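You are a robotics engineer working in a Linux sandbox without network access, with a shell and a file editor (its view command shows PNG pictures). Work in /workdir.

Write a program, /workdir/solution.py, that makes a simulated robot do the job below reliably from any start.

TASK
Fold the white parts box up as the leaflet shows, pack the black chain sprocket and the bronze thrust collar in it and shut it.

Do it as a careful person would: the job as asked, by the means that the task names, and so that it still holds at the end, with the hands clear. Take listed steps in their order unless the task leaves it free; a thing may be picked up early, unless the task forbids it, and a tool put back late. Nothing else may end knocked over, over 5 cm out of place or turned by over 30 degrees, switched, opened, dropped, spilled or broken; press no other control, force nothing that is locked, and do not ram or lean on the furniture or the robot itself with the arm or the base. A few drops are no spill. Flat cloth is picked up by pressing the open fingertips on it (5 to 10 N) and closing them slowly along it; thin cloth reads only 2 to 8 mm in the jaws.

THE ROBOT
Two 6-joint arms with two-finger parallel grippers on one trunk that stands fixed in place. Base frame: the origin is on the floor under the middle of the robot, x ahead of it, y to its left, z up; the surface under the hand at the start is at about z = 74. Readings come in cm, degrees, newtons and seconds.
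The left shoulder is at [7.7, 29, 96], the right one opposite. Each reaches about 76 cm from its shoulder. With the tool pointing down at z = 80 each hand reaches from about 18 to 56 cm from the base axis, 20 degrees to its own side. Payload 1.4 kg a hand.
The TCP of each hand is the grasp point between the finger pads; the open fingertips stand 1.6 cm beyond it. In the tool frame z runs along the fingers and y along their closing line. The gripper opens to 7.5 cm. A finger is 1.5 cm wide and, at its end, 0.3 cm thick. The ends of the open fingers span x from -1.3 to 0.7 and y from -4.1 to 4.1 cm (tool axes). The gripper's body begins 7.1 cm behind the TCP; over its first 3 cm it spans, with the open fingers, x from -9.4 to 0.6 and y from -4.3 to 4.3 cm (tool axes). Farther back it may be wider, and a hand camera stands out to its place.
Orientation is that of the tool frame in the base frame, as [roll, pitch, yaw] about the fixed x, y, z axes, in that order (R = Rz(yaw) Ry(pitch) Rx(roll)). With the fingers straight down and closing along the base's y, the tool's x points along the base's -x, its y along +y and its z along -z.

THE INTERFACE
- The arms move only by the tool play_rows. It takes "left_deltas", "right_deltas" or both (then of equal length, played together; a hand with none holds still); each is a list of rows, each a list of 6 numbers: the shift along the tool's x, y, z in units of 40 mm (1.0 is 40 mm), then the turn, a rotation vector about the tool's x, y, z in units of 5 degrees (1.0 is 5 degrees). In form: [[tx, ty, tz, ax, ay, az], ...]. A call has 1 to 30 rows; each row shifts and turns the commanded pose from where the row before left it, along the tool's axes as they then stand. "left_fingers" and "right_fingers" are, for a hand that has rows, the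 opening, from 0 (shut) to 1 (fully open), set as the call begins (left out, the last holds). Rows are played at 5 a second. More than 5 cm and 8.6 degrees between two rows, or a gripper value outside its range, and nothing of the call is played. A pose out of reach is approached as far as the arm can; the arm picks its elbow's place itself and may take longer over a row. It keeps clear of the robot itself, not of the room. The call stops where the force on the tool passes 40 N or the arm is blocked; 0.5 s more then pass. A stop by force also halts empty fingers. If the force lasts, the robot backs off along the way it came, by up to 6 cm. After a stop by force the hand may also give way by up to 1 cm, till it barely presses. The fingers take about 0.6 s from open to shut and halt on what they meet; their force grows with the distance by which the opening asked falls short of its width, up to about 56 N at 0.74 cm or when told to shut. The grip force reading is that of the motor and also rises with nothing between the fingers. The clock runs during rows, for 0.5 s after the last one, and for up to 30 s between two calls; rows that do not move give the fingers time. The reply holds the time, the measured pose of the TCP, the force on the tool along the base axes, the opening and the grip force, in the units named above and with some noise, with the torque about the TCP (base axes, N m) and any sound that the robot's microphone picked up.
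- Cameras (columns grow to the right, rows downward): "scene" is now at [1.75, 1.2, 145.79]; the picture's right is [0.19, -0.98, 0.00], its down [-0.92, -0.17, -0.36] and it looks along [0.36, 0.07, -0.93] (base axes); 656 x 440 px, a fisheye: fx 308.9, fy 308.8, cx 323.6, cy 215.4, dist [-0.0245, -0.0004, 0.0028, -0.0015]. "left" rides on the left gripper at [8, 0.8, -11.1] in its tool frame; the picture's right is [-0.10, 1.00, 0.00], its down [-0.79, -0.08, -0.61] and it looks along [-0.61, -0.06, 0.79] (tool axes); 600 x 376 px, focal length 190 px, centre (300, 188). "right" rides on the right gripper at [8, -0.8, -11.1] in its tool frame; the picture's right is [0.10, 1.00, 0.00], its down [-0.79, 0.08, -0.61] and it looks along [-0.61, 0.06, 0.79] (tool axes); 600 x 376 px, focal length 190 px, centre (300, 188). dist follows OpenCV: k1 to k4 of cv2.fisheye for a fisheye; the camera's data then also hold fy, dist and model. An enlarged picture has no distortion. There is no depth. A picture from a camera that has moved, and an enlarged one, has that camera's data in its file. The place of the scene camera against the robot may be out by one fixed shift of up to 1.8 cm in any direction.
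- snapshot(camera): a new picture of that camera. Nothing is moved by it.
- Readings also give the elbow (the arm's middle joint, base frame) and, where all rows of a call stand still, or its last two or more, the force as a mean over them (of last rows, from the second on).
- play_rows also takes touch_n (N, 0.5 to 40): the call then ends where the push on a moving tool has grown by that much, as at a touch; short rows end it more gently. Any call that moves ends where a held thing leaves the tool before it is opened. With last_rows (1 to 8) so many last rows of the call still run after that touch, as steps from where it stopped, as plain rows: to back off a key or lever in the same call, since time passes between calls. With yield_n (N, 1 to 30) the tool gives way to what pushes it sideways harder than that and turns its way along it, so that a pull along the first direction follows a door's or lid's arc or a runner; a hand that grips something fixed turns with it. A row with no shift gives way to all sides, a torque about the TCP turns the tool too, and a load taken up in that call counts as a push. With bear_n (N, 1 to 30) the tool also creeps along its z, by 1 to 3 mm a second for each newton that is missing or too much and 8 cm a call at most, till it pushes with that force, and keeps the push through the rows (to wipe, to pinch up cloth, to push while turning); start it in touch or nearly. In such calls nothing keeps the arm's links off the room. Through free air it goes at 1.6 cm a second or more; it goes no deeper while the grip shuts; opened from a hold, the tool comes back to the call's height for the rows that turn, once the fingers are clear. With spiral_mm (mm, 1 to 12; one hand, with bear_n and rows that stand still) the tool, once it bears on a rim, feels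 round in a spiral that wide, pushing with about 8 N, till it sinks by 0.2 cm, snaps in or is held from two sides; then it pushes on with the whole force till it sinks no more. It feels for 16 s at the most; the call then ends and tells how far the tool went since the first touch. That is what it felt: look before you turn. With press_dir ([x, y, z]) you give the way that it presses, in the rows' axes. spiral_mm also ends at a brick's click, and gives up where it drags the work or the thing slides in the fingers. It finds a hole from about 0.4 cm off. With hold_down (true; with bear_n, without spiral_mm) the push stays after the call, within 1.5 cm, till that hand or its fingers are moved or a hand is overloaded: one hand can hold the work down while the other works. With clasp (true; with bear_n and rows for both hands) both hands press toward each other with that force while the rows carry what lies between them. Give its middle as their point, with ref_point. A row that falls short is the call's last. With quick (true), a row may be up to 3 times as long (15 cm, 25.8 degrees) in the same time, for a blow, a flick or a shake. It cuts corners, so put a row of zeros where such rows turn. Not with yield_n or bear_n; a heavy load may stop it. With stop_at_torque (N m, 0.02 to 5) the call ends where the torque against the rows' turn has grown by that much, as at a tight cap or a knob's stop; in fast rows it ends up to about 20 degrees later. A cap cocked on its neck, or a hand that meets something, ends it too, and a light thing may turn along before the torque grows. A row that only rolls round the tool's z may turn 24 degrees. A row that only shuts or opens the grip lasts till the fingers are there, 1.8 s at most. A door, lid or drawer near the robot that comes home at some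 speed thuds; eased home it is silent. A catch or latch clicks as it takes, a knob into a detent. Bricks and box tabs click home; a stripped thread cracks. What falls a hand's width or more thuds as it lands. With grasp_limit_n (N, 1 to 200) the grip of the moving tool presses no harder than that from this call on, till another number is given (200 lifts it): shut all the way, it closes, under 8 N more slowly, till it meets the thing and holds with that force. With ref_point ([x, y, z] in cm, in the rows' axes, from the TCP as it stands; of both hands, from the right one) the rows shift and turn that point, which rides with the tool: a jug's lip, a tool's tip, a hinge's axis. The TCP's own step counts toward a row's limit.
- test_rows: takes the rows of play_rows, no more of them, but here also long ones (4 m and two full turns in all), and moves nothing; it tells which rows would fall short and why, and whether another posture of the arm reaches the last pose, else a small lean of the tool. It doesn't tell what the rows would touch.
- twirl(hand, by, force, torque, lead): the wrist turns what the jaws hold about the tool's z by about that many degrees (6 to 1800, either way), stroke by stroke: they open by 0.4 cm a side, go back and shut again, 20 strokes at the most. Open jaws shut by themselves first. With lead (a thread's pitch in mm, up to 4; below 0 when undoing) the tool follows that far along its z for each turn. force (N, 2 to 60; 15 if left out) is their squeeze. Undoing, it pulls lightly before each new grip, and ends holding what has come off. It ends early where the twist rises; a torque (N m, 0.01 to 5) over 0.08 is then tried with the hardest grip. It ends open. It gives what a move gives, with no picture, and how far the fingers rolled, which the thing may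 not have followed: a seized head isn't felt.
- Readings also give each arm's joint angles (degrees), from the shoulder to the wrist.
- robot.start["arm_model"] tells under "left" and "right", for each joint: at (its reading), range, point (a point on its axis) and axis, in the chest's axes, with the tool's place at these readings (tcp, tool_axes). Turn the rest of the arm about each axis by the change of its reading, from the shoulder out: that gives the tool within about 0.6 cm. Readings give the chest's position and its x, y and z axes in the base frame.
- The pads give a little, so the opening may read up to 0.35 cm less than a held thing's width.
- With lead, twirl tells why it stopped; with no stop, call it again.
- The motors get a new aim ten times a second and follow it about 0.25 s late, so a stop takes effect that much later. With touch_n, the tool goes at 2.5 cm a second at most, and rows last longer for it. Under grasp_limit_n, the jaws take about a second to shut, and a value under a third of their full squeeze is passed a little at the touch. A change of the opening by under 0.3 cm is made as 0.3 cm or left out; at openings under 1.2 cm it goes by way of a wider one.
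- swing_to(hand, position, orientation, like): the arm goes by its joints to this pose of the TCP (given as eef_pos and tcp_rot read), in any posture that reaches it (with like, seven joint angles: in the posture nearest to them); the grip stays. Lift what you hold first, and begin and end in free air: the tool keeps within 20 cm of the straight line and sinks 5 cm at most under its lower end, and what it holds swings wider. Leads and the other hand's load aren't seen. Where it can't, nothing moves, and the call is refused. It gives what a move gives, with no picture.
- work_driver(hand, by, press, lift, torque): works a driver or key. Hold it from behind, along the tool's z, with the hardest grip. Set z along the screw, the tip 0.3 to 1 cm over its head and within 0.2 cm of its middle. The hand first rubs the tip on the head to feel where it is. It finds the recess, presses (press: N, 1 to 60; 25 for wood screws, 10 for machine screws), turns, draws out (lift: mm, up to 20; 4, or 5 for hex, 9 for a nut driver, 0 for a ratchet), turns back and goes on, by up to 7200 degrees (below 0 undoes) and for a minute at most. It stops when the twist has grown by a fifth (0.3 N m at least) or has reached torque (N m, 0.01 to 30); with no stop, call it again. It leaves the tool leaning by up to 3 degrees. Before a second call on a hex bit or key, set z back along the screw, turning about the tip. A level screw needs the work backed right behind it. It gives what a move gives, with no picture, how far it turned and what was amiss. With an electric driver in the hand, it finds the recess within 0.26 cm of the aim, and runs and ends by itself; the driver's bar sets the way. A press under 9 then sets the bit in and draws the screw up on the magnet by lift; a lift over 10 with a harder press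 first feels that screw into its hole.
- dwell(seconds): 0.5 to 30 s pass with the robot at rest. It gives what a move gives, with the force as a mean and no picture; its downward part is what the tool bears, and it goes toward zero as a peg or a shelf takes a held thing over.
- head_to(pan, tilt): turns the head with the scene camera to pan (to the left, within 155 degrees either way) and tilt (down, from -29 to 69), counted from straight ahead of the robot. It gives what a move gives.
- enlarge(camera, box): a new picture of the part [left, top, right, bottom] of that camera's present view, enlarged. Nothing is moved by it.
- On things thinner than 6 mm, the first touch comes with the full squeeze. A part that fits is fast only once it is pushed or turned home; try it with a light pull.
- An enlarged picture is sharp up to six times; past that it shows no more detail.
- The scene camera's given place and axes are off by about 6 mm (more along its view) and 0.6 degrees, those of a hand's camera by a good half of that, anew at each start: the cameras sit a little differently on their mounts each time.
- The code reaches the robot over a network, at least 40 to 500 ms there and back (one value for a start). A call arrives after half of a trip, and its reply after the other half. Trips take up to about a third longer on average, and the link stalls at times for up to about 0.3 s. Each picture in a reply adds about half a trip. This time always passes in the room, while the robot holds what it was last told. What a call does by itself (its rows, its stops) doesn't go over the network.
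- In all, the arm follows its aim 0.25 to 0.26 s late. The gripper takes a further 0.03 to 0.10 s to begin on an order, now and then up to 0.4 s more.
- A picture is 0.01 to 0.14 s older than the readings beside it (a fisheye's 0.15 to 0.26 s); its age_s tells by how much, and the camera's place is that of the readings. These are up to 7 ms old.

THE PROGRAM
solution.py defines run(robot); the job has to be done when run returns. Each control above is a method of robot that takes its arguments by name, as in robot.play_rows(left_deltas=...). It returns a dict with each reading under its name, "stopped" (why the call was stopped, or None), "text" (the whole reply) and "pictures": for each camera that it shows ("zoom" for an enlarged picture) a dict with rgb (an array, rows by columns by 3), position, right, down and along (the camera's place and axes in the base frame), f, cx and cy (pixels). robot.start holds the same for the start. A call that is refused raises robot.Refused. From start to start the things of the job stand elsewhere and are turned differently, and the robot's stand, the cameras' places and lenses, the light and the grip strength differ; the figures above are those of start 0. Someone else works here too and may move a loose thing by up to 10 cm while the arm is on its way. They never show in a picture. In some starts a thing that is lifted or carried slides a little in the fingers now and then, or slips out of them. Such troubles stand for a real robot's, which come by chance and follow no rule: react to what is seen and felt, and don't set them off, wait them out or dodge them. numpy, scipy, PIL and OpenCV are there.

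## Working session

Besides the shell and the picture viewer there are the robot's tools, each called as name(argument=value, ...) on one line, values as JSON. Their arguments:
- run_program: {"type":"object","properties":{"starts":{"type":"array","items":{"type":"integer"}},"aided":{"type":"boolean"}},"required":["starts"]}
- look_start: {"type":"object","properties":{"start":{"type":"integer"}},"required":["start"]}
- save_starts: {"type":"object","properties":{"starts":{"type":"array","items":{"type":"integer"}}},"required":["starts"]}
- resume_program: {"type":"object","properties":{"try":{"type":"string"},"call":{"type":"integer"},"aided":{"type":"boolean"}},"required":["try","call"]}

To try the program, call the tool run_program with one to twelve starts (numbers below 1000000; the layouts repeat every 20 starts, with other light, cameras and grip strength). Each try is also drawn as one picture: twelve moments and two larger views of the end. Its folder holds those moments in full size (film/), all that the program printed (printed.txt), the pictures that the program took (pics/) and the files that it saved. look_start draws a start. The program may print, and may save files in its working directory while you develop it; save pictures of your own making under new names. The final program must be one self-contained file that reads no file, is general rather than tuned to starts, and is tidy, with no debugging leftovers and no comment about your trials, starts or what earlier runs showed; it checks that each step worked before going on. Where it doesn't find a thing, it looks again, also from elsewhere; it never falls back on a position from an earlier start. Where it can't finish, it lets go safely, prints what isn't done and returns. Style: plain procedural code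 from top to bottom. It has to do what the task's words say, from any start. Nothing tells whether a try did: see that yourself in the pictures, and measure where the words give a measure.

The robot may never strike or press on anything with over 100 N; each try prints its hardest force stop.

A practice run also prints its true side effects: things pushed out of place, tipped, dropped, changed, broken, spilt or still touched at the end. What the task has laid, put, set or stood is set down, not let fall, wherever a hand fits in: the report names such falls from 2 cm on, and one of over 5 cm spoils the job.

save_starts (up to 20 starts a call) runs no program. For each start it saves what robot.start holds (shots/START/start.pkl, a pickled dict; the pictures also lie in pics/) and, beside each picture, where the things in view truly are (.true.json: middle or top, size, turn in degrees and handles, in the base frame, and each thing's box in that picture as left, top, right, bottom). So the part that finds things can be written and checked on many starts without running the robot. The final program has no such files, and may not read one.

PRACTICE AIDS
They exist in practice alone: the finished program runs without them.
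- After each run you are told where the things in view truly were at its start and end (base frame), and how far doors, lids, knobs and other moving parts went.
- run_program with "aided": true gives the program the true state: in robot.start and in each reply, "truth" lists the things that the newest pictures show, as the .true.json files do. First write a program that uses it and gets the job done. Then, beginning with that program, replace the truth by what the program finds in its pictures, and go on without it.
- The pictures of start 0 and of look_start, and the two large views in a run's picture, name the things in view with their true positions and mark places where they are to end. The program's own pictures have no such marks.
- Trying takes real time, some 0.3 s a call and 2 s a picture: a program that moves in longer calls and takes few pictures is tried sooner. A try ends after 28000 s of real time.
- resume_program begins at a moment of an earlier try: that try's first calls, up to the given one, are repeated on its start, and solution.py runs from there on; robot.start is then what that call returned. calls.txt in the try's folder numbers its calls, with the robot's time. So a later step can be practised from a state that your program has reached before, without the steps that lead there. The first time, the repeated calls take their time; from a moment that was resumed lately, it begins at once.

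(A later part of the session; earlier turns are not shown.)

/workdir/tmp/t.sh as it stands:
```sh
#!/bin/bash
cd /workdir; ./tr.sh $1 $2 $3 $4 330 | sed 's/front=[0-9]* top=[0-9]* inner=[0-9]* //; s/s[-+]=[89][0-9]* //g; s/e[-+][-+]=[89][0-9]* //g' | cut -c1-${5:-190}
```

```bash
cd /workdir; sed -n 450,500p runs/112_start165/trace.txt | sed 's/  */ /g' | cut -c1-250; echo; sed -n 428,440p runs/112_start152/trace.txt | sed 's/  */ /g'| cut -c1-200; echo; sed -n 444,456p runs/112_start168/trace.txt | sed 's/  */ /g'| cut -c1-200
```

```text
#421 rise:5 l [ 6.7 16.5 24. ] d [-0.2 -0.3 0.5] F [-3. 1. -3.] op 3.50 g 0 top=80 inner=99 back=39 lid=13 flap=-3 s-=90 e-+=87 s+=89 w+=94 e+-=90 e++=88 B[36.8, 8.4, 74.1],39,0
#422 travel:10 l [ 7. 8.9 24. ] d [-0.1 -0. 0.3] F [-2. 5. -3.] op 3.50 g 0 top=80 inner=99 back=39 lid=13 flap=-3 s-=90 e-+=87 s+=89 w+=94 e+-=90 e++=88 B[36.8, 8.4, 74.1],39,0
#423 travel:12 l [ 7. 8.9 15. ] d [-0.1 -0.1 0.2] F [2. 1. 2.] op 7.50 g 0 top=80 inner=99 back=39 lid=13 flap=-3 s-=90 e-+=87 s+=89 w+=94 e+-=90 e++=88 B[36.8, 8.4, 74.1],39,0
 look 48 #424 l ok=True 145/0.85 dpose [ 2.4 -2.1] -2.5 {'top': 3.6, 'inner': -3.3, 'flap': 3.0} 4.6s top=80 inner=99 back=39 lid=13 flap=-3 s-=90 e-+=87 s+=89 w+=94 e+-=90 e++=88 B[36.8, 8.4, 74.1],39,0
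== 849 #424 CHECKPOINT 10 top=80 inner=99 back=39 lid=13 flap=-3 s-=90 e-+=87 s+=89 w+=94 e+-=90 e++=88 B[36.8, 8.4, 74.1],39,0
#425 rise:5 l [ 7. 8.8 24. ] d [ 0.2 -0.6 0.5] F [-3. 4. -3.] op 7.50 g 0 top=80 inner=99 back=39 lid=13 flap=-3 s-=90 e-+=87 s+=89 w+=94 e+-=90 e++=88 B[36.8, 8.4, 74.1],39,0
#426 travel:10 l [ -7.1 -11. 23.9] d [-0.4 0.7 -0.8] F [ 0. -4. 2.] op 7.50 g 0 front=90 top=80 inner=99 back=39 lid=13 s-=90 e--=90 e-+=87 s+=89 e+-=90 e++=88 B[36.8, 8.4, 74.1],39,0
#427 travel:12 l [-8. -2.1 9. ] d [-0.1 -0.5 2.3] F [-1. 5. 1.] op 7.50 g 0 front=90 top=80 inner=99 back=39 lid=13 s-=90 e--=90 e-+=87 s+=89 e+-=90 e++=88 B[36.8, 8.4, 74.1],39,0
 look 49 #428 l ok=True 91/0.72 dpose [ 2.6 -3.3] -2.3 {'top': 3.6, 'inner': -3.3} 0.1s front=90 top=80 inner=99 back=39 lid=13 s-=90 e--=90 e-+=87 s+=89 e+-=90 e++=88 B[36.8, 8.4, 74.1],39,0
#429 carry:4 l [-8. -2.1 3.2] d [ 0.1 -0.2 0.5] F [-0. 6. 1.] op 7.50 g 0 front=90 top=80 inner=99 back=39 lid=13 s-=90 e--=90 e-+=87 s+=89 e+-=90 e++=88 B[36.8, 8.4, 74.1],39,0
#430 carry:5 l [-8. -2.1 3.2] d [ 0. -0.4 0.5] F [0. 5. 2.] op 0.21 g 55 front=90 top=80 inner=99 back=40 lid=14 s-=89 e--=90 e-+=87 s+=89 e+-=90 e++=88 B[36.4, 8.0, 74.2],39,0
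#431 carry:9 l [-8. -2.1 3.2] d [ 0.6 -0.6 0.4] F [ 3. -5. -1.] op 0.21 g 55 front=90 top=80 inner=99 back=40 lid=14 s-=89 e--=90 e-+=87 s+=89 e+-=90 e++=88 B[37.5, 6.0, 74.2],15,0
#432 carry:10 l [-8. -2.1 3.2] d [ 0.3 -0.2 0.1] F [ 4. -6. -2.] op 4.01 g 0 front=90 top=80 inner=99 back=38 lid=14 s-=89 e--=90 e-+=87 s+=89 e+-=90 e++=88 B[37.5, 6.0, 74.1],15,0
== 870 #432 carry [39.5 3. 0.2] front=90 top=80 inner=99 back=38 lid=14 s-=89 e--=90 e-+=87 s+=89 e+-=90 e++=88 B[37.5, 6.0, 74.1],15,0
#433 shift_box:23 l [-8. -2.1 9. ] d [0.2 0. 0.2] F [-0. 0. -2.] op 4.01 g 0 front=90 top=80 inner=99 back=38 lid=14 s-=89 e--=90 e-+=87 s+=89 e+-=90 e++=88 B[37.5, 6.0, 74.1],15,0
 look 50 #434 l ok=True 69/0.84 dpose [ 2.1 -2.2] -2.6 {'top': 3.6, 'inner': -3.3} 0.2s front=90 top=80 inner=99 back=38 lid=14 s-=89 e--=90 e-+=87 s+=89 e+-=90 e++=88 B[37.5, 6.0, 74.1],15,0
#435 rise:5 l [ -4.7 -10.3 24. ] d [-0.3 0.6 0.4] F [-0. 0. 1.] op 4.01 g 0 front=90 top=80 inner=99 lid=14 s-=89 e--=90 e-+=87 s+=89 w+=94 e+-=90 e++=88 B[37.5, 6.0, 74.1],15,0
#436 travel:10 l [-7. 8.9 24. ] d [ 0. -0.3 -0.5] F [-1. -1. -3.] op 4.01 g 0 top=80 inner=99 back=38 lid=14 flap=-3 s-=89 e--=90 e-+=87 s+=89 w+=94 e++=88 B[37.5, 6.0, 74.1],15,0
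#437 travel:12 l [-7. 8.9 15. ] d [-0.2 -0.3 0.1] F [-1. 0. 1.] op 7.50 g 0 top=80 inner=99 back=38 lid=14 flap=-3 s-=89 e--=90 e-+=87 s+=89 w+=94 e++=88 B[37.5, 6.0, 74.1],15,0
 look 51 #438 l ok=True 103/0.72 dpose [ 2.1 -2.3] -2.5 {'top': 3.5, 'inner': -3.3, 'flap': 2.9} 0.3s top=80 inner=99 back=38 lid=14 flap=-3 s-=89 e--=90 e-+=87 s+=89 w+=94 e++=88 B[37.5, 6.0, 74.1],15,0
#439 rise:5 l [-6.9 9. 24. ] d [ 0.4 -0.8 0.5] F [-3. 2. -2.] op 7.50 g 0 top=80 inner=99 back=38 lid=14 flap=-3 s-=89 e--=90 e-+=87 s+=89 w+=94 e++=88 B[37.5, 6.0, 74.1],15,0
#440 travel:10 l [-11.8 20. 24. ] d [-0.2 -0.7 0.8] F [ 1. -2. 3.] op 7.50 g 0 top=80 inner=99 back=38 lid=14 flap=-3 s-=89 e--=90 e-+=87 s+=89 w+=94 e++=88 B[37.5, 6.0, 74.1],15,0
 >> left hand out of reach, approached as far as the arm can: row 3 (row 3: the arm would meet the robot's body; short by 2.3 cm and 0.0 degrees)
SHORT ROW
#441 travel:12 l [-11.8 20. 17. ] d [-0.2 -0.8 3.5] F [2. 1. 3.] op 6.00 g 0 STOP top=80 inner=99 back=38 lid=14 flap=-3 s-=89 e--=90 e-+=87 s+=89 w+=94 e++=88 B[37.5, 6.0, 74.1],15,0
PRINT #441 the left hand can't get there; trying again
#442 rise:5 l [-11.7 19.9 24. ] d [ 0.2 -0.8 3.1] F [-2. -0. -2.] op 6.00 g 0 top=80 inner=99 back=38 lid=14 flap=-3 s-=89 e--=90 e-+=87 s+=89 w+=94 e++=88 B[37.5, 6.0, 74.1],15,0
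#443 park:4 l [ 3.8 38.5 24.3] d [ 0.2 -0.3 2.4] F [-4. -1. -3.] op 6.00 g 0 front=90 top=80 inner=99 back=38 lid=14 flap=-3 e--=90 e-+=87 w+=94 e+-=90 e++=88 B[37.5, 6.0, 74.1],15,0
== 890 #445 let_go front=90 top=80 back=38 lid=14 flap=-3 s-=89 e--=90 e-+=87 s+=89 w+=94 e++=88 B[37.5, 6.0, 74.1],15,0
 look 52 #447 s ok=True 184/0.75 dpose [ 2.1 -2. ] -2.2 {'top': 3.5, 'inner': -3.3, 'flap': 2.1} 0.3s front=90 top=80 inner=99 back=38 lid=14 flap=-3 s-=89 e-+=87 s+=89 w+=94 e++=88 B[37.5, 6.0, 74.1],15,0
#450 rise:5 l [-1.6 33.6 24. ] d [-0. -0.2 -0.1] F [-1. -0. -3.] op 6.00 g 0 front=90 top=80 inner=99 back=38 lid=14 flap=-3 s-=89 e-+=87 s+=89 w+=94 e++=88 B[37.5, 6.0, 74.1],15,0
#451 travel:10 l [-7. 8.9 24. ] d [-0.2 0.1 -0.1] F [-3. 4. -2.] op 6.00 g 0 front=90 top=80 inner=99 back=38 lid=14 flap=-3 s-=89 e-+=87 s+=89 w+=94 e++=88 B[37.5, 6.0, 74.1],15,0
#452 travel:12 l [-7. 8.9 15. ] d [-0.3 -0. -0.3] F [ 0. -0. 1.] op 7.50 g 0 front=90 top=80 inner=99 back=38 lid=14 flap=-3 s-=89 e-+=87 s+=89 w+=94 e++=88 B[37.5, 6.0, 74.1],15,0
 look 53 #453 l ok=True 111/0.74 dpose [ 2.1 -2.2] -2.5 {'top': 3.4, 'inner': -3.3, 'flap': 2.1} 0.2s front=90 top=80 inner=99 back=38 lid=14 flap=-3 s-=89 e-+=87 s+=89 w+=94 e++=88 B[37.5, 6.0, 74.1],15,0
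#454 rise:5 l [-6.9 9.1 24. ] d [ 0.1 -0.4 0.4] F [-2. 3. -3.] op 7.50 g 0 front=90 top=80 inner=99 back=38 lid=14 flap=-3 s-=89 e-+=87 s+=89 w+=94 e++=88 B[37.5, 6.0, 74.1],15,0
#455 travel:10 l [-11.8 19.9 24. ] d [-0.5 -0.4 0.2] F [-1. -2. 3.] op 7.50 g 0 front=90 top=80 inner=99 back=38 lid=14 flap=-3 s-=89 e-+=87 s+=89 w+=94 e++=88 B[37.5, 6.0, 74.1],15,0
 >> left hand out of reach, approached as far as the arm can: row 2 (row 2: the arm would meet the robot's body; short by 1.5 cm and 0.0 degrees)
SHORT ROW
#456 travel:12 l [-11.8 19.9 17. ] d [-0.4 -0.5 4. ] F [3. 1. 2.] op 6.00 g 0 STOP front=90 top=80 inner=99 back=38 lid=14 flap=-3 s-=89 e-+=87 s+=89 w+=94 e++=88 B[37.5, 6.0, 74.1],15,0
PRINT #456 the left hand can't get there; trying again
#457 rise:5 l [-11.7 19.9 24. ] d [ 0.4 -0.3 3.8] F [-3. -1. -3.] op 6.00 g 0 front=90 top=80 inner=99 back=38 lid=14 flap=-3 s-=89 e-+=87 s+=89 w+=94 e++=88 B[37.5, 6.0, 74.1],15,0
#458 park:4 l [ 3.8 38.4 24.3] d [-0. -0.1 3.6] F [-2. -2. -3.] op 6.00 g 0 front=90 top=80 inner=99 back=38 lid=14 flap=-3 e-+=87 w+=94 e++=88 B[37.5, 6.0, 74.1],15,0
== 911 #460 let_go front=90 top=80 inner=99 back=38 lid=14 flap=-3 s-=89 e-+=87 s+=89 w+=94 e++=88 B[37.5, 6.0, 74.1],15,0
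 look 54 #462 s ok=True 180/0.74 dpose [ 2.1 -2. ] -2.2 {'top': 3.4, 'inner': -3.3} 0.3s front=90 top=80 inner=99 back=38 lid=14 flap=-3 s-=89 e-+=87 s+=89 w+=94 e++=88 B[37.5, 6.0, 74.1],15,0
#465 rise:5 l [-1.6 33.8 24. ] d [ 0. -0.2 -0. ] F [-2. 0. -2.] op 6.00 g 0 front=90 top=80 inner=99 back=38 lid=14 flap=-3 s-=89 e-+=87 s+=89 w+=94 e++=88 B[37.5, 6.0, 74.1],15,0
#466 travel:10 l [-7. 8.9 24. ] d [-0.2 -0.1 -0.1] F [-2. 3. -4.] op 6.00 g 0 front=90 top=80 inner=99 back=38 lid=14 flap=-3 s-=89 e-+=87 s+=89 w+=94 e++=88 B[37.5, 6.0, 74.1],15,0
#467 travel:12 l [-7. 8.9 15. ] d [-0.5 -0.1 -0.2] F [ 0. -0. 2.] op 7.50 g 0 front=90 top=80 inner=99 back=38 lid=14 flap=-3 s-=89 e-+=87 s+=89 w+=94 e++=88 B[37.5, 6.0, 74.1],15,0
 look 55 #468 l ok=True 107/0.73 dpose [ 2.1 -2.1] -2.6 {'top': 3.3, 'inner': -3.3} 0.2s top=80 inner=99 back=38 lid=14 flap=-3 s-=89 e--=90 e-+=87 s+=89 w+=94 e++=88 B[37.5, 6.0, 74.1],15,0
#469 rise:5 l [-6.9 8.9 24. ] d [ 0.1 -0.7 0.4] F [-3. 3. -2.] op 7.50 g 0 top=80 inner=99 back=38 lid=14 flap=-3 s-=89 e--=90 e-+=87 s+=89 w+=94 e++=88 B[37.5, 6.0, 74.1],15,0
#470 travel:10 l [-11.8 19.9 24. ] d [-0.3 -0.3 0.3] F [ 1. -0. 3.] op 7.50 g 0 top=80 inner=99 back=38 lid=14 flap=-3 s-=89 e--=90 e-+=87 s+=89 w+=94 e++=88 B[37.5, 6.0, 74.1],15,0
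 >> left hand out of reach, approached as far as the arm can: row 2 (row 2: the arm would meet the robot's body; short by 1.6 cm and 0.0 degrees)

 look 42 #407 l ok=True 114/0.88 dpose [-0.7 -0.2] -0.4 {'top': -4.5, 'inner': 5.0, 'flap': 3.0} 0.1s top=88 inner=91 back=39 lid=15 flap=-3 s-=90 e--=90 e-+=89 s+=90 w+=94 e++=88 B[37.9, 3.5, 74.1],2
#408 rise:5 l [-7. 9. 24.] d [-0.1 -0.6 -0.1] F [-1. 2. -2.] op 7.49 g 0 top=88 inner=91 back=39 lid=15 flap=-3 s-=90 e--=90 e-+=89 s+=90 w+=94 e++=88 B[37.9, 3.5, 74.1],27,0
#409 travel:10 l [-11.8 19.7 24. ] d [0.1 0.1 0.1] F [-0. -2. 4.] op 7.49 g 0 top=88 inner=91 back=39 lid=15 flap=-3 s-=90 e--=90 e-+=89 s+=90 w+=94 e++=88 B[37.9, 3.5, 74.1],27,0
#410 travel:12 l [-11.8 19.7 17.2] d [0.2 0.1 0.1] F [-0. -0. 2.] op 5.98 g 0 top=88 inner=91 back=39 lid=15 flap=-3 s-=90 e--=90 e-+=89 s+=90 w+=94 e++=88 B[37.9, 3.5, 74.1],27,0
#411 travel:12 r [-0.5 -8.3 8. ] d [-0.1 0.3 -0.2] F [-1. -0. 2.] op 0.00 g 40 front=90 top=88 inner=91 lid=15 flap=-3 s-=90 e--=90 e-+=89 s+=90 e+-=90 e++=88 B[37.9, 3.5, 74.1],27,0
#412 touch_down:2 r [-0. -6.9 7.1] d [ 0.1 -0. 0.2] F [-1. -1. 2.] op 0.00 g 40 front=90 top=88 inner=91 lid=15 flap=-3 s-=90 e--=90 e-+=89 s+=90 e+-=90 e++=88 B[37.9, 3.5, 74.1],27,0
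#413 touch_down:3 r [-0. -6.9 6.1] d [-0.4 -0.2 -0.3] F [-1. -3. 18.] op 0.00 g 40 front=90 top=88 inner=91 lid=15 flap=-3 s-=90 e--=90 e-+=89 s+=90 e+-=90 e++=88 B[37.9, 3.5, 74.1],27,0
 >> left hand out of reach, approached as far as the arm can: row 5 (row 5: the arm would meet the robot's body; short by 0.4 cm and 0.0 degrees)
SHORT ROW
#414 turn_wing:5 l [-10.4 17.3 13. ] d [-0.4 0.5 0. ] F [-2. 1. 3.] op 5.98 g 0 front=90 top=88 inner=91 lid=15 flap=-3 s-=90 e--=90 e-+=89 s+=90 e+-=90 e++=88 B[37.9, 3.5, 74.1],27,0
#415 turn_wing:6 l [-10.4 17.3 13. ] d [-0.4 0.1 -0. ] F [-0. 1. 3.] op 0.21 g 56 front=90 top=88 inner=91 lid=19 flap=-3 s-=90 w-=20 e--=90 e-+=89 s+=90 e+-=90 e++=88 B[37.8, 3.7, 74.1],27,0
#416 turn_wing:8 l [-3.9 17.2 13.2] d [ 0.4 0.3 -0.2] F [1. 0. 4.] op 0.21 g 56 front=90 top=88 inner=91 back=37 lid=18 flap=-24 s-=90 w-=162 e--=90 s+=90 w+=94 e+-=90 B[37.8, 3.8, 74.1],27,0
#417 turn_wing:9 l [-3.9 17.2 13.2] d [ 0.3 0.4 -0.2] F [-0. 1. 3.] op 0.21 g 56 front=90 top=88 inner=91 back=37 lid=18 flap=-24 s-=90 w-=162 e--=90 s+=90 w+=94 e+-=90 B[37.8, 3.7, 74.1],27,0

 look 46 #416 l ok=True 117/0.88 dpose [-1.2 0.1] -0.3 {'top': -6.7, 'inner': 7.1, 'flap': 3.0} 0.1s top=90 inner=89 back=38 lid=11 flap=-3 s-=90 e--=90 e-+=88 s+=91 w+=95 e++=88 B[41.3, 5.4, 74.1],31
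#417 rise:5 l [-7. 9. 24.] d [-0.2 0.2 -0.6] F [-2. 3. -3.] op 7.49 g 0 top=90 inner=89 back=38 lid=11 flap=-3 s-=90 e--=90 e-+=88 s+=91 w+=95 e++=88 B[41.3, 5.4, 74.1],31,0
#418 travel:10 l [-11.8 21. 24. ] d [-0.2 0.2 -0. ] F [ 2. -1. 3.] op 7.49 g 0 top=90 inner=89 back=38 lid=11 flap=-3 s-=90 e--=90 e-+=88 s+=91 w+=95 e++=88 B[41.3, 5.4, 74.1],31,0
#419 travel:12 l [-11.8 21. 16.3] d [-0.3 0.2 -0.1] F [-1. -1. 2.] op 6.02 g 0 top=90 inner=89 back=38 lid=11 flap=-3 s-=90 e--=90 e-+=88 s+=91 w+=95 e++=88 B[41.3, 5.4, 74.1],31,0
#420 travel:12 r [-0.5 -8.3 8. ] d [-0.3 0.3 -0.3] F [-5. 2. 1.] op 0.00 g 43 front=90 top=90 inner=89 lid=11 flap=-3 s-=90 e--=90 e-+=88 s+=91 e+-=90 e++=88 B[41.3, 5.4, 74.1],31,0
#421 touch_down:2 r [-0. -6.9 7.1] d [0. 0.1 0.1] F [0. 0. 2.] op 0.00 g 42 front=90 top=90 inner=89 lid=11 flap=-3 s-=90 e--=90 e-+=88 s+=91 e+-=90 e++=88 B[41.3, 5.4, 74.1],31,0
#422 touch_down:3 r [-0. -6.9 6.1] d [-0.4 -0.2 -0.5] F [-0. -2. 15.] op 0.00 g 43 front=90 top=90 inner=89 lid=11 flap=-3 s-=90 e--=90 e-+=88 s+=91 e+-=90 e++=88 B[41.3, 5.4, 74.1],31,0
 >> left hand out of reach, approached as far as the arm can: row 5 (row 5: the arm would meet the robot's body; short by 0.9 cm and 0.0 degrees)
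SHORT ROW
#423 turn_wing:5 l [-10.4 18.2 12.4] d [-0.5 0.7 0.2] F [-2. 1. 2.] op 6.02 g 0 front=90 top=90 inner=89 lid=11 flap=-3 s-=90 e--=90 e-+=88 s+=91 e+-=90 e++=88 B[41.3, 5.4, 74.1],31,0
#424 turn_wing:6 l [-10.4 18.2 12.4] d [-0.5 0.5 0.2] F [-1. 1. 2.] op 0.22 g 56 front=90 top=90 inner=89 lid=13 flap=-3 s-=90 w-=20 e--=90 e-+=88 s+=91 e+-=90 e++=88 B[41.2, 5.4, 74.1],31,0
#425 turn_wing:8 l [-3.9 17.2 13.2] d [-0.2 0.6 0.3] F [ 1. -1. 2.] op 0.19 g 56 front=90 top=90 inner=89 back=40 lid=14 flap=-13 s-=90 w-=162 e--=90 s+=91 w+=95 e+-=90 B[41.0, 5.5, 74.2],32,0
#426 turn_wing:9 l [-3.9 17.2 13.2] d [-0.2 0.6 0.3] F [0. 1. 3.] op 0.19 g 55 front=90 top=90 inner=89 back=40 lid=14 flap=-15 s-=90 w-=162 e--=90 s+=91 w+=95 e+-=90 B[41.0, 5.5, 74.1],32,0
```

```bash
cd /workdir; n=$(grep -n "brought within" runs/112_start161/trace.txt | head -1 | cut -d: -f1); sed -n $((n-40)),$((n+30))p runs/112_start161/trace.txt | sed 's/  */ /g' | cut -c1-230
```

```text
#197 travel:12 l [-0. 0. 9.] d [ 4.6 -0.1 7.2] F [-5. 1. -2.] op 7.49 g 0 inner=22 s+=40 B[46.5, 16.3, 74.2],-6,0
 look 27 #198 l ok=True 149/1.00 dpose [-0.9 0.9] 0.9 {} 0.1s inner=22 s+=40 B[46.5, 16.3, 74.2],-6,0
#199 touch_down:2 l [-0. 0. 1.3] d [ 6.8 -0.4 7.4] F [-0. -1. 2.] op 7.49 g 0 inner=22 s+=40 B[46.5, 16.3, 74.2],-6,0
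#200 touch_down:3 l [-0. 0. 0.3] d [ 6. -0.2 4.7] F [-2. -0. 2.] op 7.49 g 0 inner=22 s+=40 B[46.5, 16.3, 74.2],-6,0
#201 drag:6 l [-0. 0. 0.3] d [ 2.5 -0.1 1.5] F [ 4. -3. -2.] op 7.49 g 0 inner=22 s+=40 B[46.5, 16.3, 74.2],-6,0
#202 drag:7 l [-0. 0. 0.3] d [ 4.7 -0.4 2.2] F [ 0. -1. -2.] op 7.49 g 0 inner=22 s+=40 B[46.5, 16.3, 74.2],-6,0
#203 drag:8 l [-0. 0. 0.6] d [ 6.3 -0.6 4.7] F [ 0. 0. -3.] op 7.49 g 0 inner=22 s+=40 B[46.5, 16.3, 74.2],-6,0
== 382 #203 drag [39.5 15. -0.1] inner=22 s+=40 B[46.5, 16.3, 74.2],-6,0
#204 shift_box:23 l [-0. 0. 9.] d [ 4.4 -0.8 5.2] F [-0. -0. -3.] op 7.49 g 0 inner=22 s+=40 B[46.5, 16.3, 74.2],-6,0
 look 28 #205 l ok=True 140/1.00 dpose [-1.1 0.7] 0.8 {} 0.3s inner=22 s+=40 B[46.5, 16.3, 74.2],-6,0
#206 travel:12 l [-0. 0. 9.] d [ 4.7 -0.1 7.3] F [-6. 1. -2.] op 7.49 g 0 inner=22 s+=40 B[46.5, 16.3, 74.2],-6,0
 look 29 #207 l ok=True 149/1.00 dpose [-0.9 0.8] 0.9 {} 0.1s inner=22 s+=40 B[46.5, 16.3, 74.2],-6,0
#208 touch_down:2 l [-0. 0. 1.3] d [ 6.9 -0.3 7.5] F [ 0. -2. 1.] op 7.49 g 0 inner=22 s+=40 B[46.5, 16.3, 74.2],-6,0
#209 touch_down:3 l [-0. 0. 0.3] d [ 6.1 -0.3 4.9] F [ 0. -1. 1.] op 7.49 g 0 inner=22 s+=40 B[46.5, 16.3, 74.2],-6,0
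#210 drag:6 l [-0. 0. 0.3] d [ 2.4 -0.2 1.5] F [ 5. -2. -1.] op 7.49 g 0 inner=22 s+=40 B[46.5, 16.3, 74.2],-6,0
#211 drag:7 l [-0. 0. 0.3] d [ 5. -0.5 2.4] F [ 3. -0. -2.] op 7.49 g 0 inner=22 s+=40 B[46.5, 16.3, 74.2],-6,0
#212 drag:8 l [-0. 0. 0.6] d [ 6.3 -0.7 4.9] F [ 0. -0. -2.] op 7.49 g 0 inner=22 s+=40 B[46.5, 16.3, 74.2],-6,0
== 396 #212 drag [39.5 15. -0.1] inner=22 s+=40 B[46.5, 16.3, 74.2],-6,0
#213 shift_box:23 l [-0. 0. 9.] d [ 4.4 -0.7 5.2] F [ 0. -1. -2.] op 7.49 g 0 inner=22 s+=40 B[46.5, 16.3, 74.2],-6,0
 look 30 #214 l ok=True 136/1.00 dpose [-1.2 0.7] 0.8 {} 0.3s inner=22 s+=40 B[46.5, 16.3, 74.2],-6,0
#215 travel:12 l [-0. 0. 9.] d [ 4.6 -0.2 7.1] F [-5. 1. -2.] op 7.49 g 0 inner=22 s+=40 B[46.5, 16.3, 74.2],-6,0
 look 31 #216 l ok=True 150/1.00 dpose [-0.9 0.8] 0.8 {} 0.1s inner=22 s+=40 B[46.5, 16.3, 74.2],-6,0
#217 touch_down:2 l [-0. 0. 1.3] d [ 6.8 -0.2 7.3] F [-0. -1. 2.] op 7.49 g 0 inner=22 s+=40 B[46.5, 16.3, 74.2],-6,0
#218 touch_down:3 l [-0. 0. 0.3] d [ 6. -0.3 4.7] F [-1. 0. 1.] op 7.49 g 0 inner=22 s+=40 B[46.5, 16.3, 74.2],-6,0
#219 drag:6 l [-0. 0. 0.3] d [ 2.3 -0.1 1.4] F [ 5. -1. -2.] op 7.49 g 0 inner=22 s+=40 B[46.5, 16.3, 74.2],-6,0
#220 drag:7 l [-0. 0. 0.3] d [ 4.9 -0.5 2.4] F [ 3. -2. -3.] op 7.49 g 0 inner=22 s+=40 B[46.5, 16.3, 74.2],-6,0
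#221 drag:8 l [-0. 0. 0.6] d [ 6.2 -0.6 4.7] F [-0. 1. -3.] op 7.49 g 0 inner=22 s+=40 B[46.5, 16.3, 74.2],-6,0
== 410 #221 drag [39.5 15. -0.1] inner=22 s+=40 B[46.5, 16.3, 74.2],-6,0
#222 shift_box:23 l [-0. 0. 9.] d [ 4.3 -0.7 5.1] F [-0. -1. -2.] op 7.49 g 0 inner=22 s+=40 B[46.5, 16.3, 74.2],-6,0
 look 32 #223 l ok=True 135/1.00 dpose [-1.2 0.7] 0.8 {} 0.3s inner=22 s+=40 B[46.5, 16.3, 74.2],-6,0
#224 travel:12 l [-0. 0. 9.] d [ 4.8 -0.2 7.2] F [-6. 1. -1.] op 7.49 g 0 inner=22 s+=40 B[46.5, 16.3, 74.2],-6,0
 look 33 #225 l ok=True 145/0.97 dpose [-0.9 0.7] 0.7 {} 0.1s inner=22 s+=40 B[46.5, 16.3, 74.2],-6,0
#226 touch_down:2 l [-0. 0. 1.3] d [ 6.8 -0.1 7.4] F [-0. 0. 3.] op 7.49 g 0 inner=22 s+=40 B[46.5, 16.3, 74.2],-6,0
#227 touch_down:3 l [-0. 0. 0.3] d [ 6.1 -0.2 4.8] F [-1. -1. 3.] op 7.49 g 0 inner=22 s+=40 B[46.5, 16.3, 74.2],-6,0
#228 drag:6 l [-0. 0. 0.3] d [ 2.3 -0.1 1.4] F [ 5. -1. -1.] op 7.49 g 0 inner=22 s+=40 B[46.5, 16.3, 74.2],-6,0
#229 drag:7 l [-0. 0. 0.3] d [ 5. -0.5 2.4] F [ 4. -2. -2.] op 7.49 g 0 inner=22 s+=40 B[46.5, 16.3, 74.2],-6,0
#230 drag:8 l [-0. 0. 0.6] d [ 6.2 -0.6 4.7] F [ 0. 0. -2.] op 7.49 g 0 inner=22 s+=40 B[46.5, 16.3, 74.2],-6,0
== 424 #230 drag [39.5 15. -0.1] inner=22 s+=40 B[46.5, 16.3, 74.2],-6,0
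#231 shift_box:23 l [-0. 0. 9.] d [ 4.4 -0.6 5.2] F [-0. -1. -2.] op 7.49 g 0 inner=22 s+=40 B[46.5, 16.3, 74.2],-6,0
 look 34 #232 l ok=True 134/1.00 dpose [-1.1 0.7] 0.8 {} 0.1s inner=22 s+=40 B[46.5, 16.3, 74.2],-6,0
PRINT #232 the box can't be brought within reach; trying again
#233 park:4 l [-20.5 22.6 23.5] d [1.2 0.8 0.4] F [2. 0. 1.] op 7.49 g 0 s+=40 B[46.5, 16.3, 74.2],-6,0
== 432 #235 let_go s+=40 B[46.5, 16.3, 74.2],-6,0
 look 35 #237 s ok=True 295/0.95 dpose [-0.9 0.8] 0.9 {} 0.1s s+=40 B[46.5, 16.3, 74.2],-6,0
#240 travel:12 l [-0. 0. 9.] d [ 0.1 -0.2 0.1] F [-4. 1. 1.] op 7.49 g 0 inner=22 s+=40 B[46.5, 16.3, 74.2],-6,0
 look 36 #241 l ok=True 112/1.00 dpose [-0.9 0.8] 0.9 {} 0.1s inner=22 s+=40 B[46.5, 16.3, 74.2],-6,0
#242 touch_down:2 l [-0. 0. 1.3] d [-0.1 -0.1 0. ] F [1. 1. 2.] op 7.49 g 0 inner=22 s+=40 B[46.5, 16.3, 74.2],-6,0
#243 touch_down:3 l [-0. 0. 0.3] d [-0.4 -0. 0. ] F [ 0. -1. 13.] op 7.46 g 0 inner=22 s+=40 B[46.5, 16.3, 74.1],-6,0
#244 drag:6 l [-0. 0. 0.3] d [-0.4 0.4 0.2] F [6. 1. 8.] op 7.49 g 1 inner=22 s+=39 B[40.9, 14.6, 74.1],-10,0
#245 drag:7 l [-0. 0. 0.3] d [-0.3 0.2 0.2] F [ 1. -0. 7.] op 7.49 g 0 inner=22 s+=39 B[40.9, 14.6, 74.1],-10,0
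#246 drag:8 l [-0. 0. 0.6] d [-0.4 0.4 0. ] F [-1. 1. -2.] op 7.49 g 0 inner=22 s+=39 B[40.9, 14.6, 74.2],-10,0
== 451 #246 drag [39.5 15. -0.1] inner=22 s+=39 B[40.9, 14.6, 74.2],-10,0
#247 shift_box:23 l [-0. 0. 9.] d [ 0.2 0.3 -0.1] F [-0. -1. -3.] op 7.49 g 0 inner=22 s+=39 B[40.9, 14.6, 74.2],-10,0
 look 37 #248 l ok=True 102/1.00 dpose [-1. 0.8] 0.7 {} 0.1s inner=22 s+=39 B[40.9, 14.6, 74.2],-10,0
#249 travel:12 l [ 9.4 0. 10.1] d [ 0. -0.1 0.5] F [-7. 1. 0.] op 7.49 g 0 inner=22 s+=39 B[40.9, 14.6, 74.2],-10,0
 look 38 #250 l ok=True 158/0.99 dpose [-0.9 0.8] 0.7 {} 0.1s inner=22 s+=39 B[40.9, 14.6, 74.2],-10,0
#251 pin:3 l [9.7 0. 1.2] d [0. 0.1 0.2] F [-0. 1. 1.] op 7.49 g 0 inner=22 s+=39 B[40.9, 14.6, 74.2],-10,0
#252 pin:4 l [ 9.7 0. -0.1] d [-0.4 0.2 0.2] F [-2. 1. 9.] op 7.49 g 0 inner=22 s+=39 B[40.9, 14.6, 74.1],-10,0
#253 pin:5 l [9.7 0. 0.2] d [-0.6 0.3 -0.2] F [ 2. 0. 16.] op 7.46 g 0 inner=22 s+=39 B[40.9, 14.6, 74.1],-10,0
#254 prise:7 l [8.9 0. 0.2] d [-1. 0.3 -0.3] F [ 4. -1. 19.] op 4.58 g 1 inner=22 s+=59 B[40.9, 14.6, 74.1],-10,0
#255 prise:12 l [7.8 0. 0.4] d [-1.3 0.4 -0.4] F [ 5. 0. 21.] op 2.38 g 0 inner=22 s+=88 B[40.9, 14.6, 74.1],-10,0
#256 prise:12 l [6.3 0. 0.6] d [-0.2 0.4 -0.2] F [ 6. 0. 18.] op 2.34 g 0 inner=22 s+=103 B[40.9, 14.6, 74.1],-10,0
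#257 prise:12 l [5.8 0. 0.7] d [-0.4 0.6 -0.1] F [ 4. 0. 16.] op 2.31 g 0 inner=22 s+=113 B[40.4, 14.8, 74.1],-9,0
 >> stopped in row 6 (left hand): the arm was blocked (hand on something outside); the commanded pose is now the measured one
#258 prise:12 l [4.9 0. 0.8] d [0.7 0.4 0.7] F [-1. 1. 3.] op 2.38 g 0 inner=22 s+=122 B[40.2, 14.8, 74.1],-9,0
#259 prise:13 l [4.9 0. 0.8] d [-0.1 0.5 0.1] F [-1. 2. 19.] op 2.27 g 0 inner=22 s+=123 B[40.0, 14.9, 74.1],-9,0
#260 unpin:1 l [7.3 0. 2.5] d [0.2 0.6 0.3] F [0. 0. 3.] op 7.42 g 0 inner=22 s+=72 B[39.9, 14.9, 74.1],-9,0
#261 unpin:2 l [7.9 0. 5.3] d [-0.2 -0.2 -0.6] F [-4. -0. 1.] op 7.46 g 0 inner=22 s+=71 B[39.8, 14.9, 74.2],-10,0
== 485 #261 prise s+ l 122 inner=22 s+=71 B[39.8, 14.9, 74.2],-10,0
#262 rise:5 l [7.9 0. 8. ] d [-0.3 -0.2 -0.9] F [ 0. -1. -2.] op 7.46 g 0 inner=22 s+=71 B[39.8, 14.9, 74.2],-10,0
#263 travel:12 l [ 9.4 0. 10.1] d [-0.4 -0.2 -0.7] F [-8. 1. -0.] op 7.46 g 0 inner=22 s+=71 B[39.8, 14.9, 74.2],-10,0
```

```bash
cd /workdir; n=$(grep -n "isn't seen over" runs/112_start168/trace.txt | head -1 | cut -d: -f1); sed -n $((n-30)),$((n+60))p runs/112_start168/trace.txt | sed 's/  */ /g; s/front=[0-9]* top=[0-9]* inner=[0-9]* //; s/s[-+]=[89][0-9]* //g; s/e[-+][-+]=[89][0-9]* //g' | cut -c1-200
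```

```text
#520 steer:6 r [ 3. -2.9 2.2] d [-0.2 0.3 -0.5] F [ 4. 3. -2.] op 3.07 g 48 tip [47. -5. 75.7] est [[28.8, -32.7]] bla[42.2, -4.3, 75.1]t0 bro[48.1, -5.3, 75.9]t1
#521 convey:4 r [ 3. -2.9 1.7] d [-0.2 0.3 -0.3] F [-2. 1. 1.] op 3.07 g 49 tip [47. -5. 75.3] est [[28.8, -32.7]] bla[42.2, -4.3, 75.1]t0 bro[48.2, -5.3, 75.6]t1
#522 convey:4 r [ 3. -2.9 1.3] d [0.1 0.4 0. ] F [-0. 1. 1.] op 3.07 g 48 tip [47.2 -4.9 75.2] est [[28.8, -32.7]] bla[42.2, -4.3, 75.1]t0 bro[48.4, -5.1, 75.5]t1
#523 convey:4 r [ 3. -2.9 0.8] d [0. 0.4 0.1] F [1. 2. 4.] op 3.07 g 48 tip [47.2 -4.9 74.8] est [[28.8, -32.7]] bla[42.2, -4.3, 75.1]t0 bro[48.4, -5.1, 75.2]t1
#524 convey:4 r [ 3. -2.9 0.4] d [0. 0.4 0.5] F [-1. 1. 5.] op 3.07 g 48 tip [47.2 -4.9 74.8] est [[28.8, -32.7]] bla[42.2, -4.3, 75.1]t0 bro[48.4, -5.1, 75.2]t1
#525 set_down:9 r [ 3. -2.9 0.4] d [0. 0.5 0.7] F [ 0. 0. -0.] op 4.26 g 0 tip [47.2 -4.8 74.9] est [[28.8, -32.7]] bla[42.2, -4.3, 75.1]t0 bro[48.4, -5.1, 75.1]t0
#526 set_down:11 r [ 3. -2.9 8.9] d [-0.5 -0. -0.9] F [-1. 0. -3.] op 4.26 g 0 tip [46.9 -5.3 82.1] est [[28.8, -32.7]] bla[42.2, -4.3, 75.1]t0 bro[48.3, -5.2, 75.1]t0
#527 travel:12 r [-0. -0. 10.] d [-0.6 0.9 -0.9] F [7. 5. 0.] op 7.46 g 0 back=38 lid=11 w-=96 B[44.9, -3.3, 74.1],15,0
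 look 54 #528 r ok=True 71/0.84 dpose [-1.3 0.2] 0.6 {'top': -6.6, 'inner': 7.0, 'back': 6.5, 'lid': -10.0} 0.1s back=38 lid=11 w-=96 B[44.9, -3.3, 74.1],15,0
== 1113 #529 pack back=38 lid=11 w-=96 B[44.9, -3.3, 74.1],15,0
== 1113 #529 CHECKPOINT 13 back=38 lid=11 w-=96 B[44.9, -3.3, 74.1],15,0
#530 park:4 r [-25.7 -32. 23.4] d [-0.4 -0.2 -0.1] F [ 3. -2. 2.] op 7.46 g 0 back=38 lid=11 flap=57 w-=96 w+=94 B[44.9, -3.3, 74.1],15,0
#531 rise:5 l [-5.3 40.2 24. ] d [-0.1 0.2 -0.4] F [-2. 0. -2.] op 7.49 g 0 back=38 lid=11 flap=57 w-=96 w+=94 B[44.9, -3.3, 74.1],15,0
#532 travel:10 l [-1.2 25. 24. ] d [ 0. 0. -0.1] F [-3. 2. -2.] op 7.49 g 0 top=90 inner=89 back=38 lid=11 flap=57 w-=96 w+=94 B[44.9, -3.3, 74.1],15,0
#533 travel:12 l [-1.2 25. 24. ] d [ 0.1 0. -0.1] F [-2. 2. -2.] op 7.49 g 0 top=90 inner=89 back=38 lid=11 flap=57 w-=96 w+=94 B[44.9, -3.3, 74.1],15,0
 look 55 #534 l ok=True 292/0.75 dpose [-1.1 0.3] 0.4 {'top': -6.7, 'inner': 7.0, 'back': 6.0, 'lid': -8.8, 'flap': 4.0} 0.2s top=90 inner=89 back=38 lid=11 flap=57 w-=96 w+=94 B[44.9, -3.3, 74.1],15,
#535 travel:6 r [-20.6 -25.6 23.4] d [-0.4 -0.1 -0.1] F [ 3. -3. 1.] op 7.46 g 0 top=90 back=38 lid=11 flap=57 w-=96 w+=94 B[44.9, -3.3, 74.1],15,0
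#536 travel:12 r [-1.2 -8.4 8. ] d [-0.3 0.1 -0.3] F [-5. 1. 2.] op 0.00 g 40 lid=11 flap=57 w-=96 B[44.9, -3.3, 74.1],15,0
#537 touch_down:2 r [-1.2 -6.9 7.1] d [0.1 0.1 0.2] F [-0. -1. 2.] op 0.00 g 41 lid=11 flap=57 w-=96 B[44.9, -3.3, 74.1],15,0
#538 touch_down:3 r [-1.2 -6.9 6.1] d [-0.3 0.2 -0.3] F [ 0. -1. 14.] op 0.00 g 40 lid=11 flap=57 w-=96 B[44.9, -3.3, 74.1],15,0
#539 swing_lid:3 l [-1.2 24. 7. ] d [-0.3 0.1 -0.3] F [-2. 3. 4.] op 0.00 g 43 lid=11 flap=57 w-=96 w+=94 B[44.9, -3.3, 74.1],15,0
#540 swing_lid:6 l [-1.2 16.1 8.2] d [ 0.3 -0.2 0.7] F [-1. 2. -1.] op 0.00 g 43 back=43 lid=14 flap=57 w-=96 w+=94 B[44.9, -3.3, 74.1],15,0
#541 swing_lid:6 l [-1.2 12.3 9.6] d [0.2 0.2 0.2] F [ 1. 2. -4.] op 3.71 g 0 back=67 lid=14 flap=57 w-=96 w+=94 B[44.9, -3.3, 74.1],15,0
#542 swing_lid:6 l [-1.2 9.6 8.6] d [ 0.2 0.3 -0. ] F [-2. 3. 2.] op 7.49 g 0 back=87 lid=17 w-=96 w+=94 B[44.9, -3.3, 74.1],15,0
#543 swing_lid:6 l [-1.2 5.8 7.4] d [ 0.2 0.8 -0.4] F [-2. 6. 1.] op 7.49 g 0 back=90 lid=52 flap=57 w-=96 B[44.9, -3.3, 74.1],15,0
#544 swing_lid:6 l [-1.2 5.1 6.5] d [ 0.3 1.1 -0.3] F [-3. 9. 6.] op 7.49 g 0 back=90 lid=61 flap=57 w-=96 B[44.9, -3.3, 74.1],15,0
#545 swing_lid:9 r [-1.2 -7.1 6.9] d [-0.3 0. -0.4] F [-0. 0. -2.] op 0.00 g 41 back=90 lid=60 flap=56 w-=96 B[45.0, -3.6, 74.1],15,0
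#546 swing_lid:10 r [ -1.2 -12.5 10.5] d [-0.4 0.2 -0.8] F [-0. 1. -3.] op 0.00 g 41 back=90 lid=60 flap=56 w-=96 w+=94 B[45.0, -3.7, 74.1],15,0
== 1151 #546 swing_lid lid l back=90 lid=60 flap=56 w-=96 w+=94 B[45.0, -3.7, 74.1],15,0
 look 56 #547 r ok=False 0/0.00 dpose [-1.2 0.7] 0.4 {'top': -6.7, 'inner': 7.0, 'lid': -2.5, 'flap': 5.7} 6.1s back=90 lid=60 flap=56 w-=96 w+=94 B[45.0, -3.7, 74.1],15,0
PRINT #547 the lid isn't seen over the box; trying again
#548 let_go:10 l [-1.2 5.1 6.5] d [0.4 0.3 0.1] F [-2. 4. 3.] op 7.49 g 0 back=90 lid=60 flap=56 w-=96 w+=94 B[45.0, -3.7, 74.1],15,0
#549 let_go:11 l [-3.1 7.5 9.1] d [0.5 0. 0.2] F [ 2. -3. -3.] op 7.49 g 0 back=80 lid=44 w-=96 w+=94 B[44.9, -3.7, 74.1],16,0
#550 rise:5 l [-3.1 7.5 21. ] d [ 0.6 -0. 0.7] F [ 1. 0. -3.] op 7.49 g 0 lid=36 flap=56 w-=96 w+=94 B[44.9, -3.8, 74.1],16,0
#551 rise:5 l [-3.1 7.5 24. ] d [0.5 0.1 0.5] F [-0. 0. -2.] op 7.49 g 0 lid=32 flap=56 w-=96 w+=94 B[44.9, -3.8, 74.1],16,0
#552 park:4 l [-4.5 39.2 23.3] d [-0.2 0.2 -0.1] F [-4. -2. -2.] op 7.49 g 0 back=48 w-=96 w+=94 B[44.9, -3.8, 74.1],16,0
#554 let_go:10 r [ -1.2 -12.5 10.5] d [-0.3 -0. -0.5] F [-0. 1. -3.] op 2.50 g 0 back=48 w-=96 w+=94 B[44.9, -3.8, 74.1],16,0
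#555 let_go:11 r [ -1.2 -15. 13.7] d [-0.3 0.1 -0.7] F [-1. -0. -2.] op 2.50 g 0 back=48 w-=96 w+=94 B[44.9, -3.8, 74.1],16,0
#556 rise:5 r [ -0.9 -15.1 20.9] d [-0.1 0.1 -0.7] F [ 1. 1. -2.] op 2.50 g 0 lid=32 flap=56 w-=96 w+=94 B[44.9, -3.8, 74.1],16,0
#557 park:4 r [-21.3 -25.4 23.4] d [-0.1 -0.1 -0.1] F [ 3. -2. 2.] op 2.50 g 0 back=48 lid=32 flap=56 w-=96 w+=94 B[44.9, -3.8, 74.1],16,0
== 1175 #558 let_go back=48 lid=32 flap=56 w-=96 w+=94 B[44.9, -3.8, 74.1],16,0
 look 57 #560 s ok=True 143/0.70 dpose [-1.2 0.2] -0.5 {'top': -6.8, 'inner': 7.0, 'flap': 4.2, 'e-+': 2.0} 11.4s back=48 lid=32 flap=56 w-=96 w+=94 B[44.9, -3.8, 74.1],16,0
#561 rise:5 l [-6.5 43.3 24. ] d [-0.1 0.2 -0. ] F [-3. 1. -1.] op 7.49 g 0 back=48 lid=32 flap=56 w-=96 w+=94 B[44.9, -3.8, 74.1],16,0
#562 travel:10 l [-1.2 25. 24. ] d [-0.2 -0.1 -0.1] F [-4. 4. -2.] op 7.49 g 0 front=90 top=90 back=48 lid=32 flap=56 w-=96 w+=94 B[44.9, -3.8, 74.1],16,0
#563 travel:12 l [-1.2 25. 24. ] d [-0.2 -0.1 -0.1] F [-4. 2. -2.] op 7.49 g 0 front=90 top=90 back=48 lid=32 flap=56 w-=96 w+=94 B[44.9, -3.8, 74.1],16,0
 look 58 #564 l ok=True 157/0.79 dpose [-1.2 0.3] -0.3 {'top': -6.8, 'lid': 2.6, 'flap': 4.0, 'e-+': 2.1} 1.8s front=90 top=90 back=48 lid=32 flap=56 w-=96 w+=94 B[44.9, -3.8, 74.1],16,0
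#565 travel:6 r [-20.5 -25. 23.4] d [-0.2 0.2 -0.1] F [-4. 0. -3.] op 2.50 g 0 front=90 top=90 back=48 lid=32 flap=56 w-=96 w+=94 B[44.9, -3.8, 74.1],16,0
#566 travel:12 r [-1.2 -8.4 8. ] d [-0. -0.1 -0.1] F [-5. 1. 2.] op 0.00 g 43 back=48 lid=32 flap=56 w-=96 w+=94 B[44.9, -3.8, 74.1],16,0
#567 touch_down:2 r [-1.2 -6.9 7.1] d [0.1 0. 0.1] F [ 0. -1. 2.] op 0.00 g 43 back=48 lid=32 flap=56 w-=96 w+=94 B[44.9, -3.8, 74.1],16,0
#568 touch_down:3 r [-1.2 -6.9 6.1] d [-0.2 -0. -0.3] F [ 0. -0. 14.] op 0.00 g 43 back=48 lid=32 flap=56 w-=96 w+=94 B[44.9, -3.8, 74.1],16,0
#569 swing_lid:3 l [-1.2 24. 7. ] d [ 0. 0.1 -0.2] F [-1. 3. 2.] op 0.00 g 39 back=48 lid=32 flap=56 w-=96 w+=94 B[44.9, -3.7, 74.1],16,0
#570 swing_lid:6 l [-1.2 16.1 8.2] d [-0. -0.1 0.2] F [-1. 2. -5.] op 0.00 g 38 back=48 lid=32 flap=56 w-=96 w+=94 B[44.9, -3.7, 74.1],16,0
#571 swing_lid:6 l [-1.2 12.3 9.6] d [0.1 0.1 0.2] F [-0. 2. -4.] op 3.71 g 0 back=58 lid=33 flap=56 w-=96 w+=94 B[44.9, -3.7, 74.1],16,0
#572 swing_lid:6 l [-1.2 9.6 8.6] d [ 0.2 -0.1 0.4] F [-3. 4. 1.] op 7.49 g 0 back=74 lid=41 flap=56 w-=96 w+=94 B[44.9, -3.7, 74.1],16,0
#573 swing_lid:6 l [-1.2 5.8 7.4] d [0.2 0.1 0.1] F [-3. 5. 2.] op 7.49 g 0 back=90 lid=51 flap=56 w-=96 w+=94 B[44.9, -3.7, 74.1],16,0
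#574 swing_lid:6 l [-1.2 5.1 6.5] d [0.2 0.3 0.2] F [-3. 6. 4.] op 7.49 g 0 back=90 lid=61 flap=56 w-=96 w+=94 B[44.9, -3.7, 74.1],16,0
#575 swing_lid:9 r [-1.2 -7.1 6.9] d [-0.3 -0. -0.4] F [-0. 0. -3.] op 0.00 g 43 back=90 lid=61 flap=56 w-=96 w+=94 B[45.0, -3.8, 74.1],16,0
#576 swing_lid:10 r [ -1.2 -12.5 10.5] d [-0.3 -0.1 -0.5] F [ 0. 0. -3.] op 0.00 g 43 back=90 lid=61 flap=56 w-=96 w+=94 B[45.0, -3.8, 74.1],16,0
== 1219 #576 swing_lid lid l back=90 lid=61 flap=56 w-=96 w+=94 B[45.0, -3.8, 74.1],16,0
 look 59 #577 r ok=True 78/0.69 dpose [-1.2 0.3] 0.4 {'top': -6.8, 'inner': 6.9, 'flap': 11.9} 4.6s back=90 lid=61 flap=56 w-=96 w+=94 B[45.0, -3.9, 74.1],16,0
#578 push_flap:4 r [-1.2 -8.8 11.9] d [-0.1 0.1 -0.6] F [ 5. -3. -2.] op 0.00 g 43 back=90 lid=61 flap=56 w-=96 w+=94 B[45.0, -3.9, 74.1],16,0
#579 push_flap:5 r [-1.2 -5.4 8.7] d [ 0.4 -1.1 -0.1] F [ 5. -5. 0.] op 0.00 g 43 back=90 lid=61 flap=107 w-=96 w+=94 B[45.0, -3.9, 74.1],16,0
#580 turn_lid:5 l [-1.3 1.9 8. ] d [ 0.3 0.4 -0.1] F [-2. 5. 3.] op 7.49 g 0 back=86 lid=78 flap=99 w-=96 w+=94 B[45.0, -3.9, 74.1],16,0
#581 turn_lid:5 l [-1.3 1.7 7.6] d [ 0.2 0.4 -0.1] F [-2. 4. 2.] op 7.49 g 0 back=87 lid=82 flap=93 w-=95 w+=94 B[45.0, -3.8, 74.1],16,0
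#582 push_flap:11 r [ -1.2 -12.5 10.5] d [-0.3 0.1 -0.5] F [-0. 0. -3.] op 0.00 g 43 back=87 lid=82 flap=93 w-=95 w+=94 B[45.0, -3.8, 74.1],16,0
#583 turn_lid:5 l [-1.3 1.7 7.2] d [ 0.2 0.4 -0.2] F [-2. 4. 2.] op 7.49 g 0 back=87 lid=85 flap=92 w-=95 w+=94 B[45.0, -3.8, 74.1],16,0
#584 turn_lid:5 l [-1.3 2.5 9.1] d [-0.3 0.2 -0.3] F [ 0. -1. 2.] op 7.49 g 0 back=87 lid=86 flap=92 w-=95 w+=94 B[45.0, -3.8, 74.1],16,0
 look 60 #585 r ok=True 100/0.78 dpose [-1.5 0.2] 0.3 {'top': -6.8, 'inner': 6.9, 'flap': -19.8} 4.4s back=87 lid=86 flap=92 w-=95 w+=94 B[45.0, -3.8, 74.1],16,0
== 1240 #585 tuck_flap lid l back=87 lid=86 flap=92 w-=95 w+=94 B[45.0, -3.8, 74.1],16,0
#586 turn_lid:5 l [-1. 1.5 5.7] d [ 0.1 -0.6 0.8] F [-1. 4. 2.] op 7.49 g 0 back=88 lid=90 flap=89 w-=95 w+=94 B[45.1, -3.9, 74.1],16,0
#587 press_home:7 l [-1.1 1.6 5.7] d [-0. -0.5 0.3] F [-2. 2. 3.] op 7.49 g 0 back=88 lid=95 flap=85 w-=95 w+=94 B[45.1, -3.9, 74.1],16,0
#588 press_home:8 l [-1.1 1.9 7.9] d [-0.3 0.5 -0.7] F [-1. 0. -2.] op 7.49 g 0 back=88 lid=95 flap=85 w-=95 w+=94 B[45.0, -3.8, 74.1],15,0
 look 61 #589 r ok=True 81/0.75 dpose [-1.5 0.2] 1.2 {'top': -6.7, 'inner': 6.9, 'flap': 5.2} 0.5s back=88 lid=95 flap=85 w-=95 w+=94 B[45.0, -3.8, 74.1],15,0
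#590 press_home:11 l [-1.1 3.6 13.7] d [-0.1 0.2 -0.4] F [-1. 2. -3.] op 7.49 g 0 back=88 lid=95 flap=85 w-=95 w+=94 B[45.0, -3.8, 74.1],15,0
 look 62 #591 r ok=True 53/0.58 dpose [-1.9 0.9] 0.9 {'top': -6.7, 'inner': 6.9, 'flap': 5.4} 0.7s back=88 lid=95 flap=85 w-=95 w+=94 B[45.0, -3.8, 74.1],15,0
== 1260 #591 press_home lid l back=88 lid=95 flap=85 w-=95 w+=94 B[45.0, -3.8, 74.1],15,0
== 1260 #591 shut_lid back=88 lid=95 flap=85 w-=95 w+=94 B[45.0, -3.8, 74.1],15,0
== 1260 #591 CHECKPOINT 14 back=88 lid=95 flap=85 w-=95 w+=94 B[45.0, -3.8, 74.1],15,0
#592 park:4 l [-3.9 39.1 23.3] d [-0.1 -0.1 0.4] F [-0. -1. -2.] op 7.49 g 0 back=88 lid=95 flap=85 w-=95 w+=94 B[45.0, -3.8, 74.1],15,0
#594 park:4 r [-20.8 -25.5 23.4] d [-0.2 0. -0.1] F [-3. 4. -2.] op 0.00 g 43 back=88 lid=95 flap=85 w-=95 w+=94 B[45.0, -3.8, 74.1],15,0
== 1270 #595 let_go back=88 lid=95 flap=85 w-=95 B[45.0, -3.8, 74.1],15,0
== 1271 #597 end back=88 lid=95 flap=85 w-=95 B[45.0, -3.8, 74.1],15,0
PRINT #597 1271 #597 end back=88 lid=95 flap=85 w-=95 B[45.0, -3.8, 74.1],15,0
PRINT #597 real 1524
```

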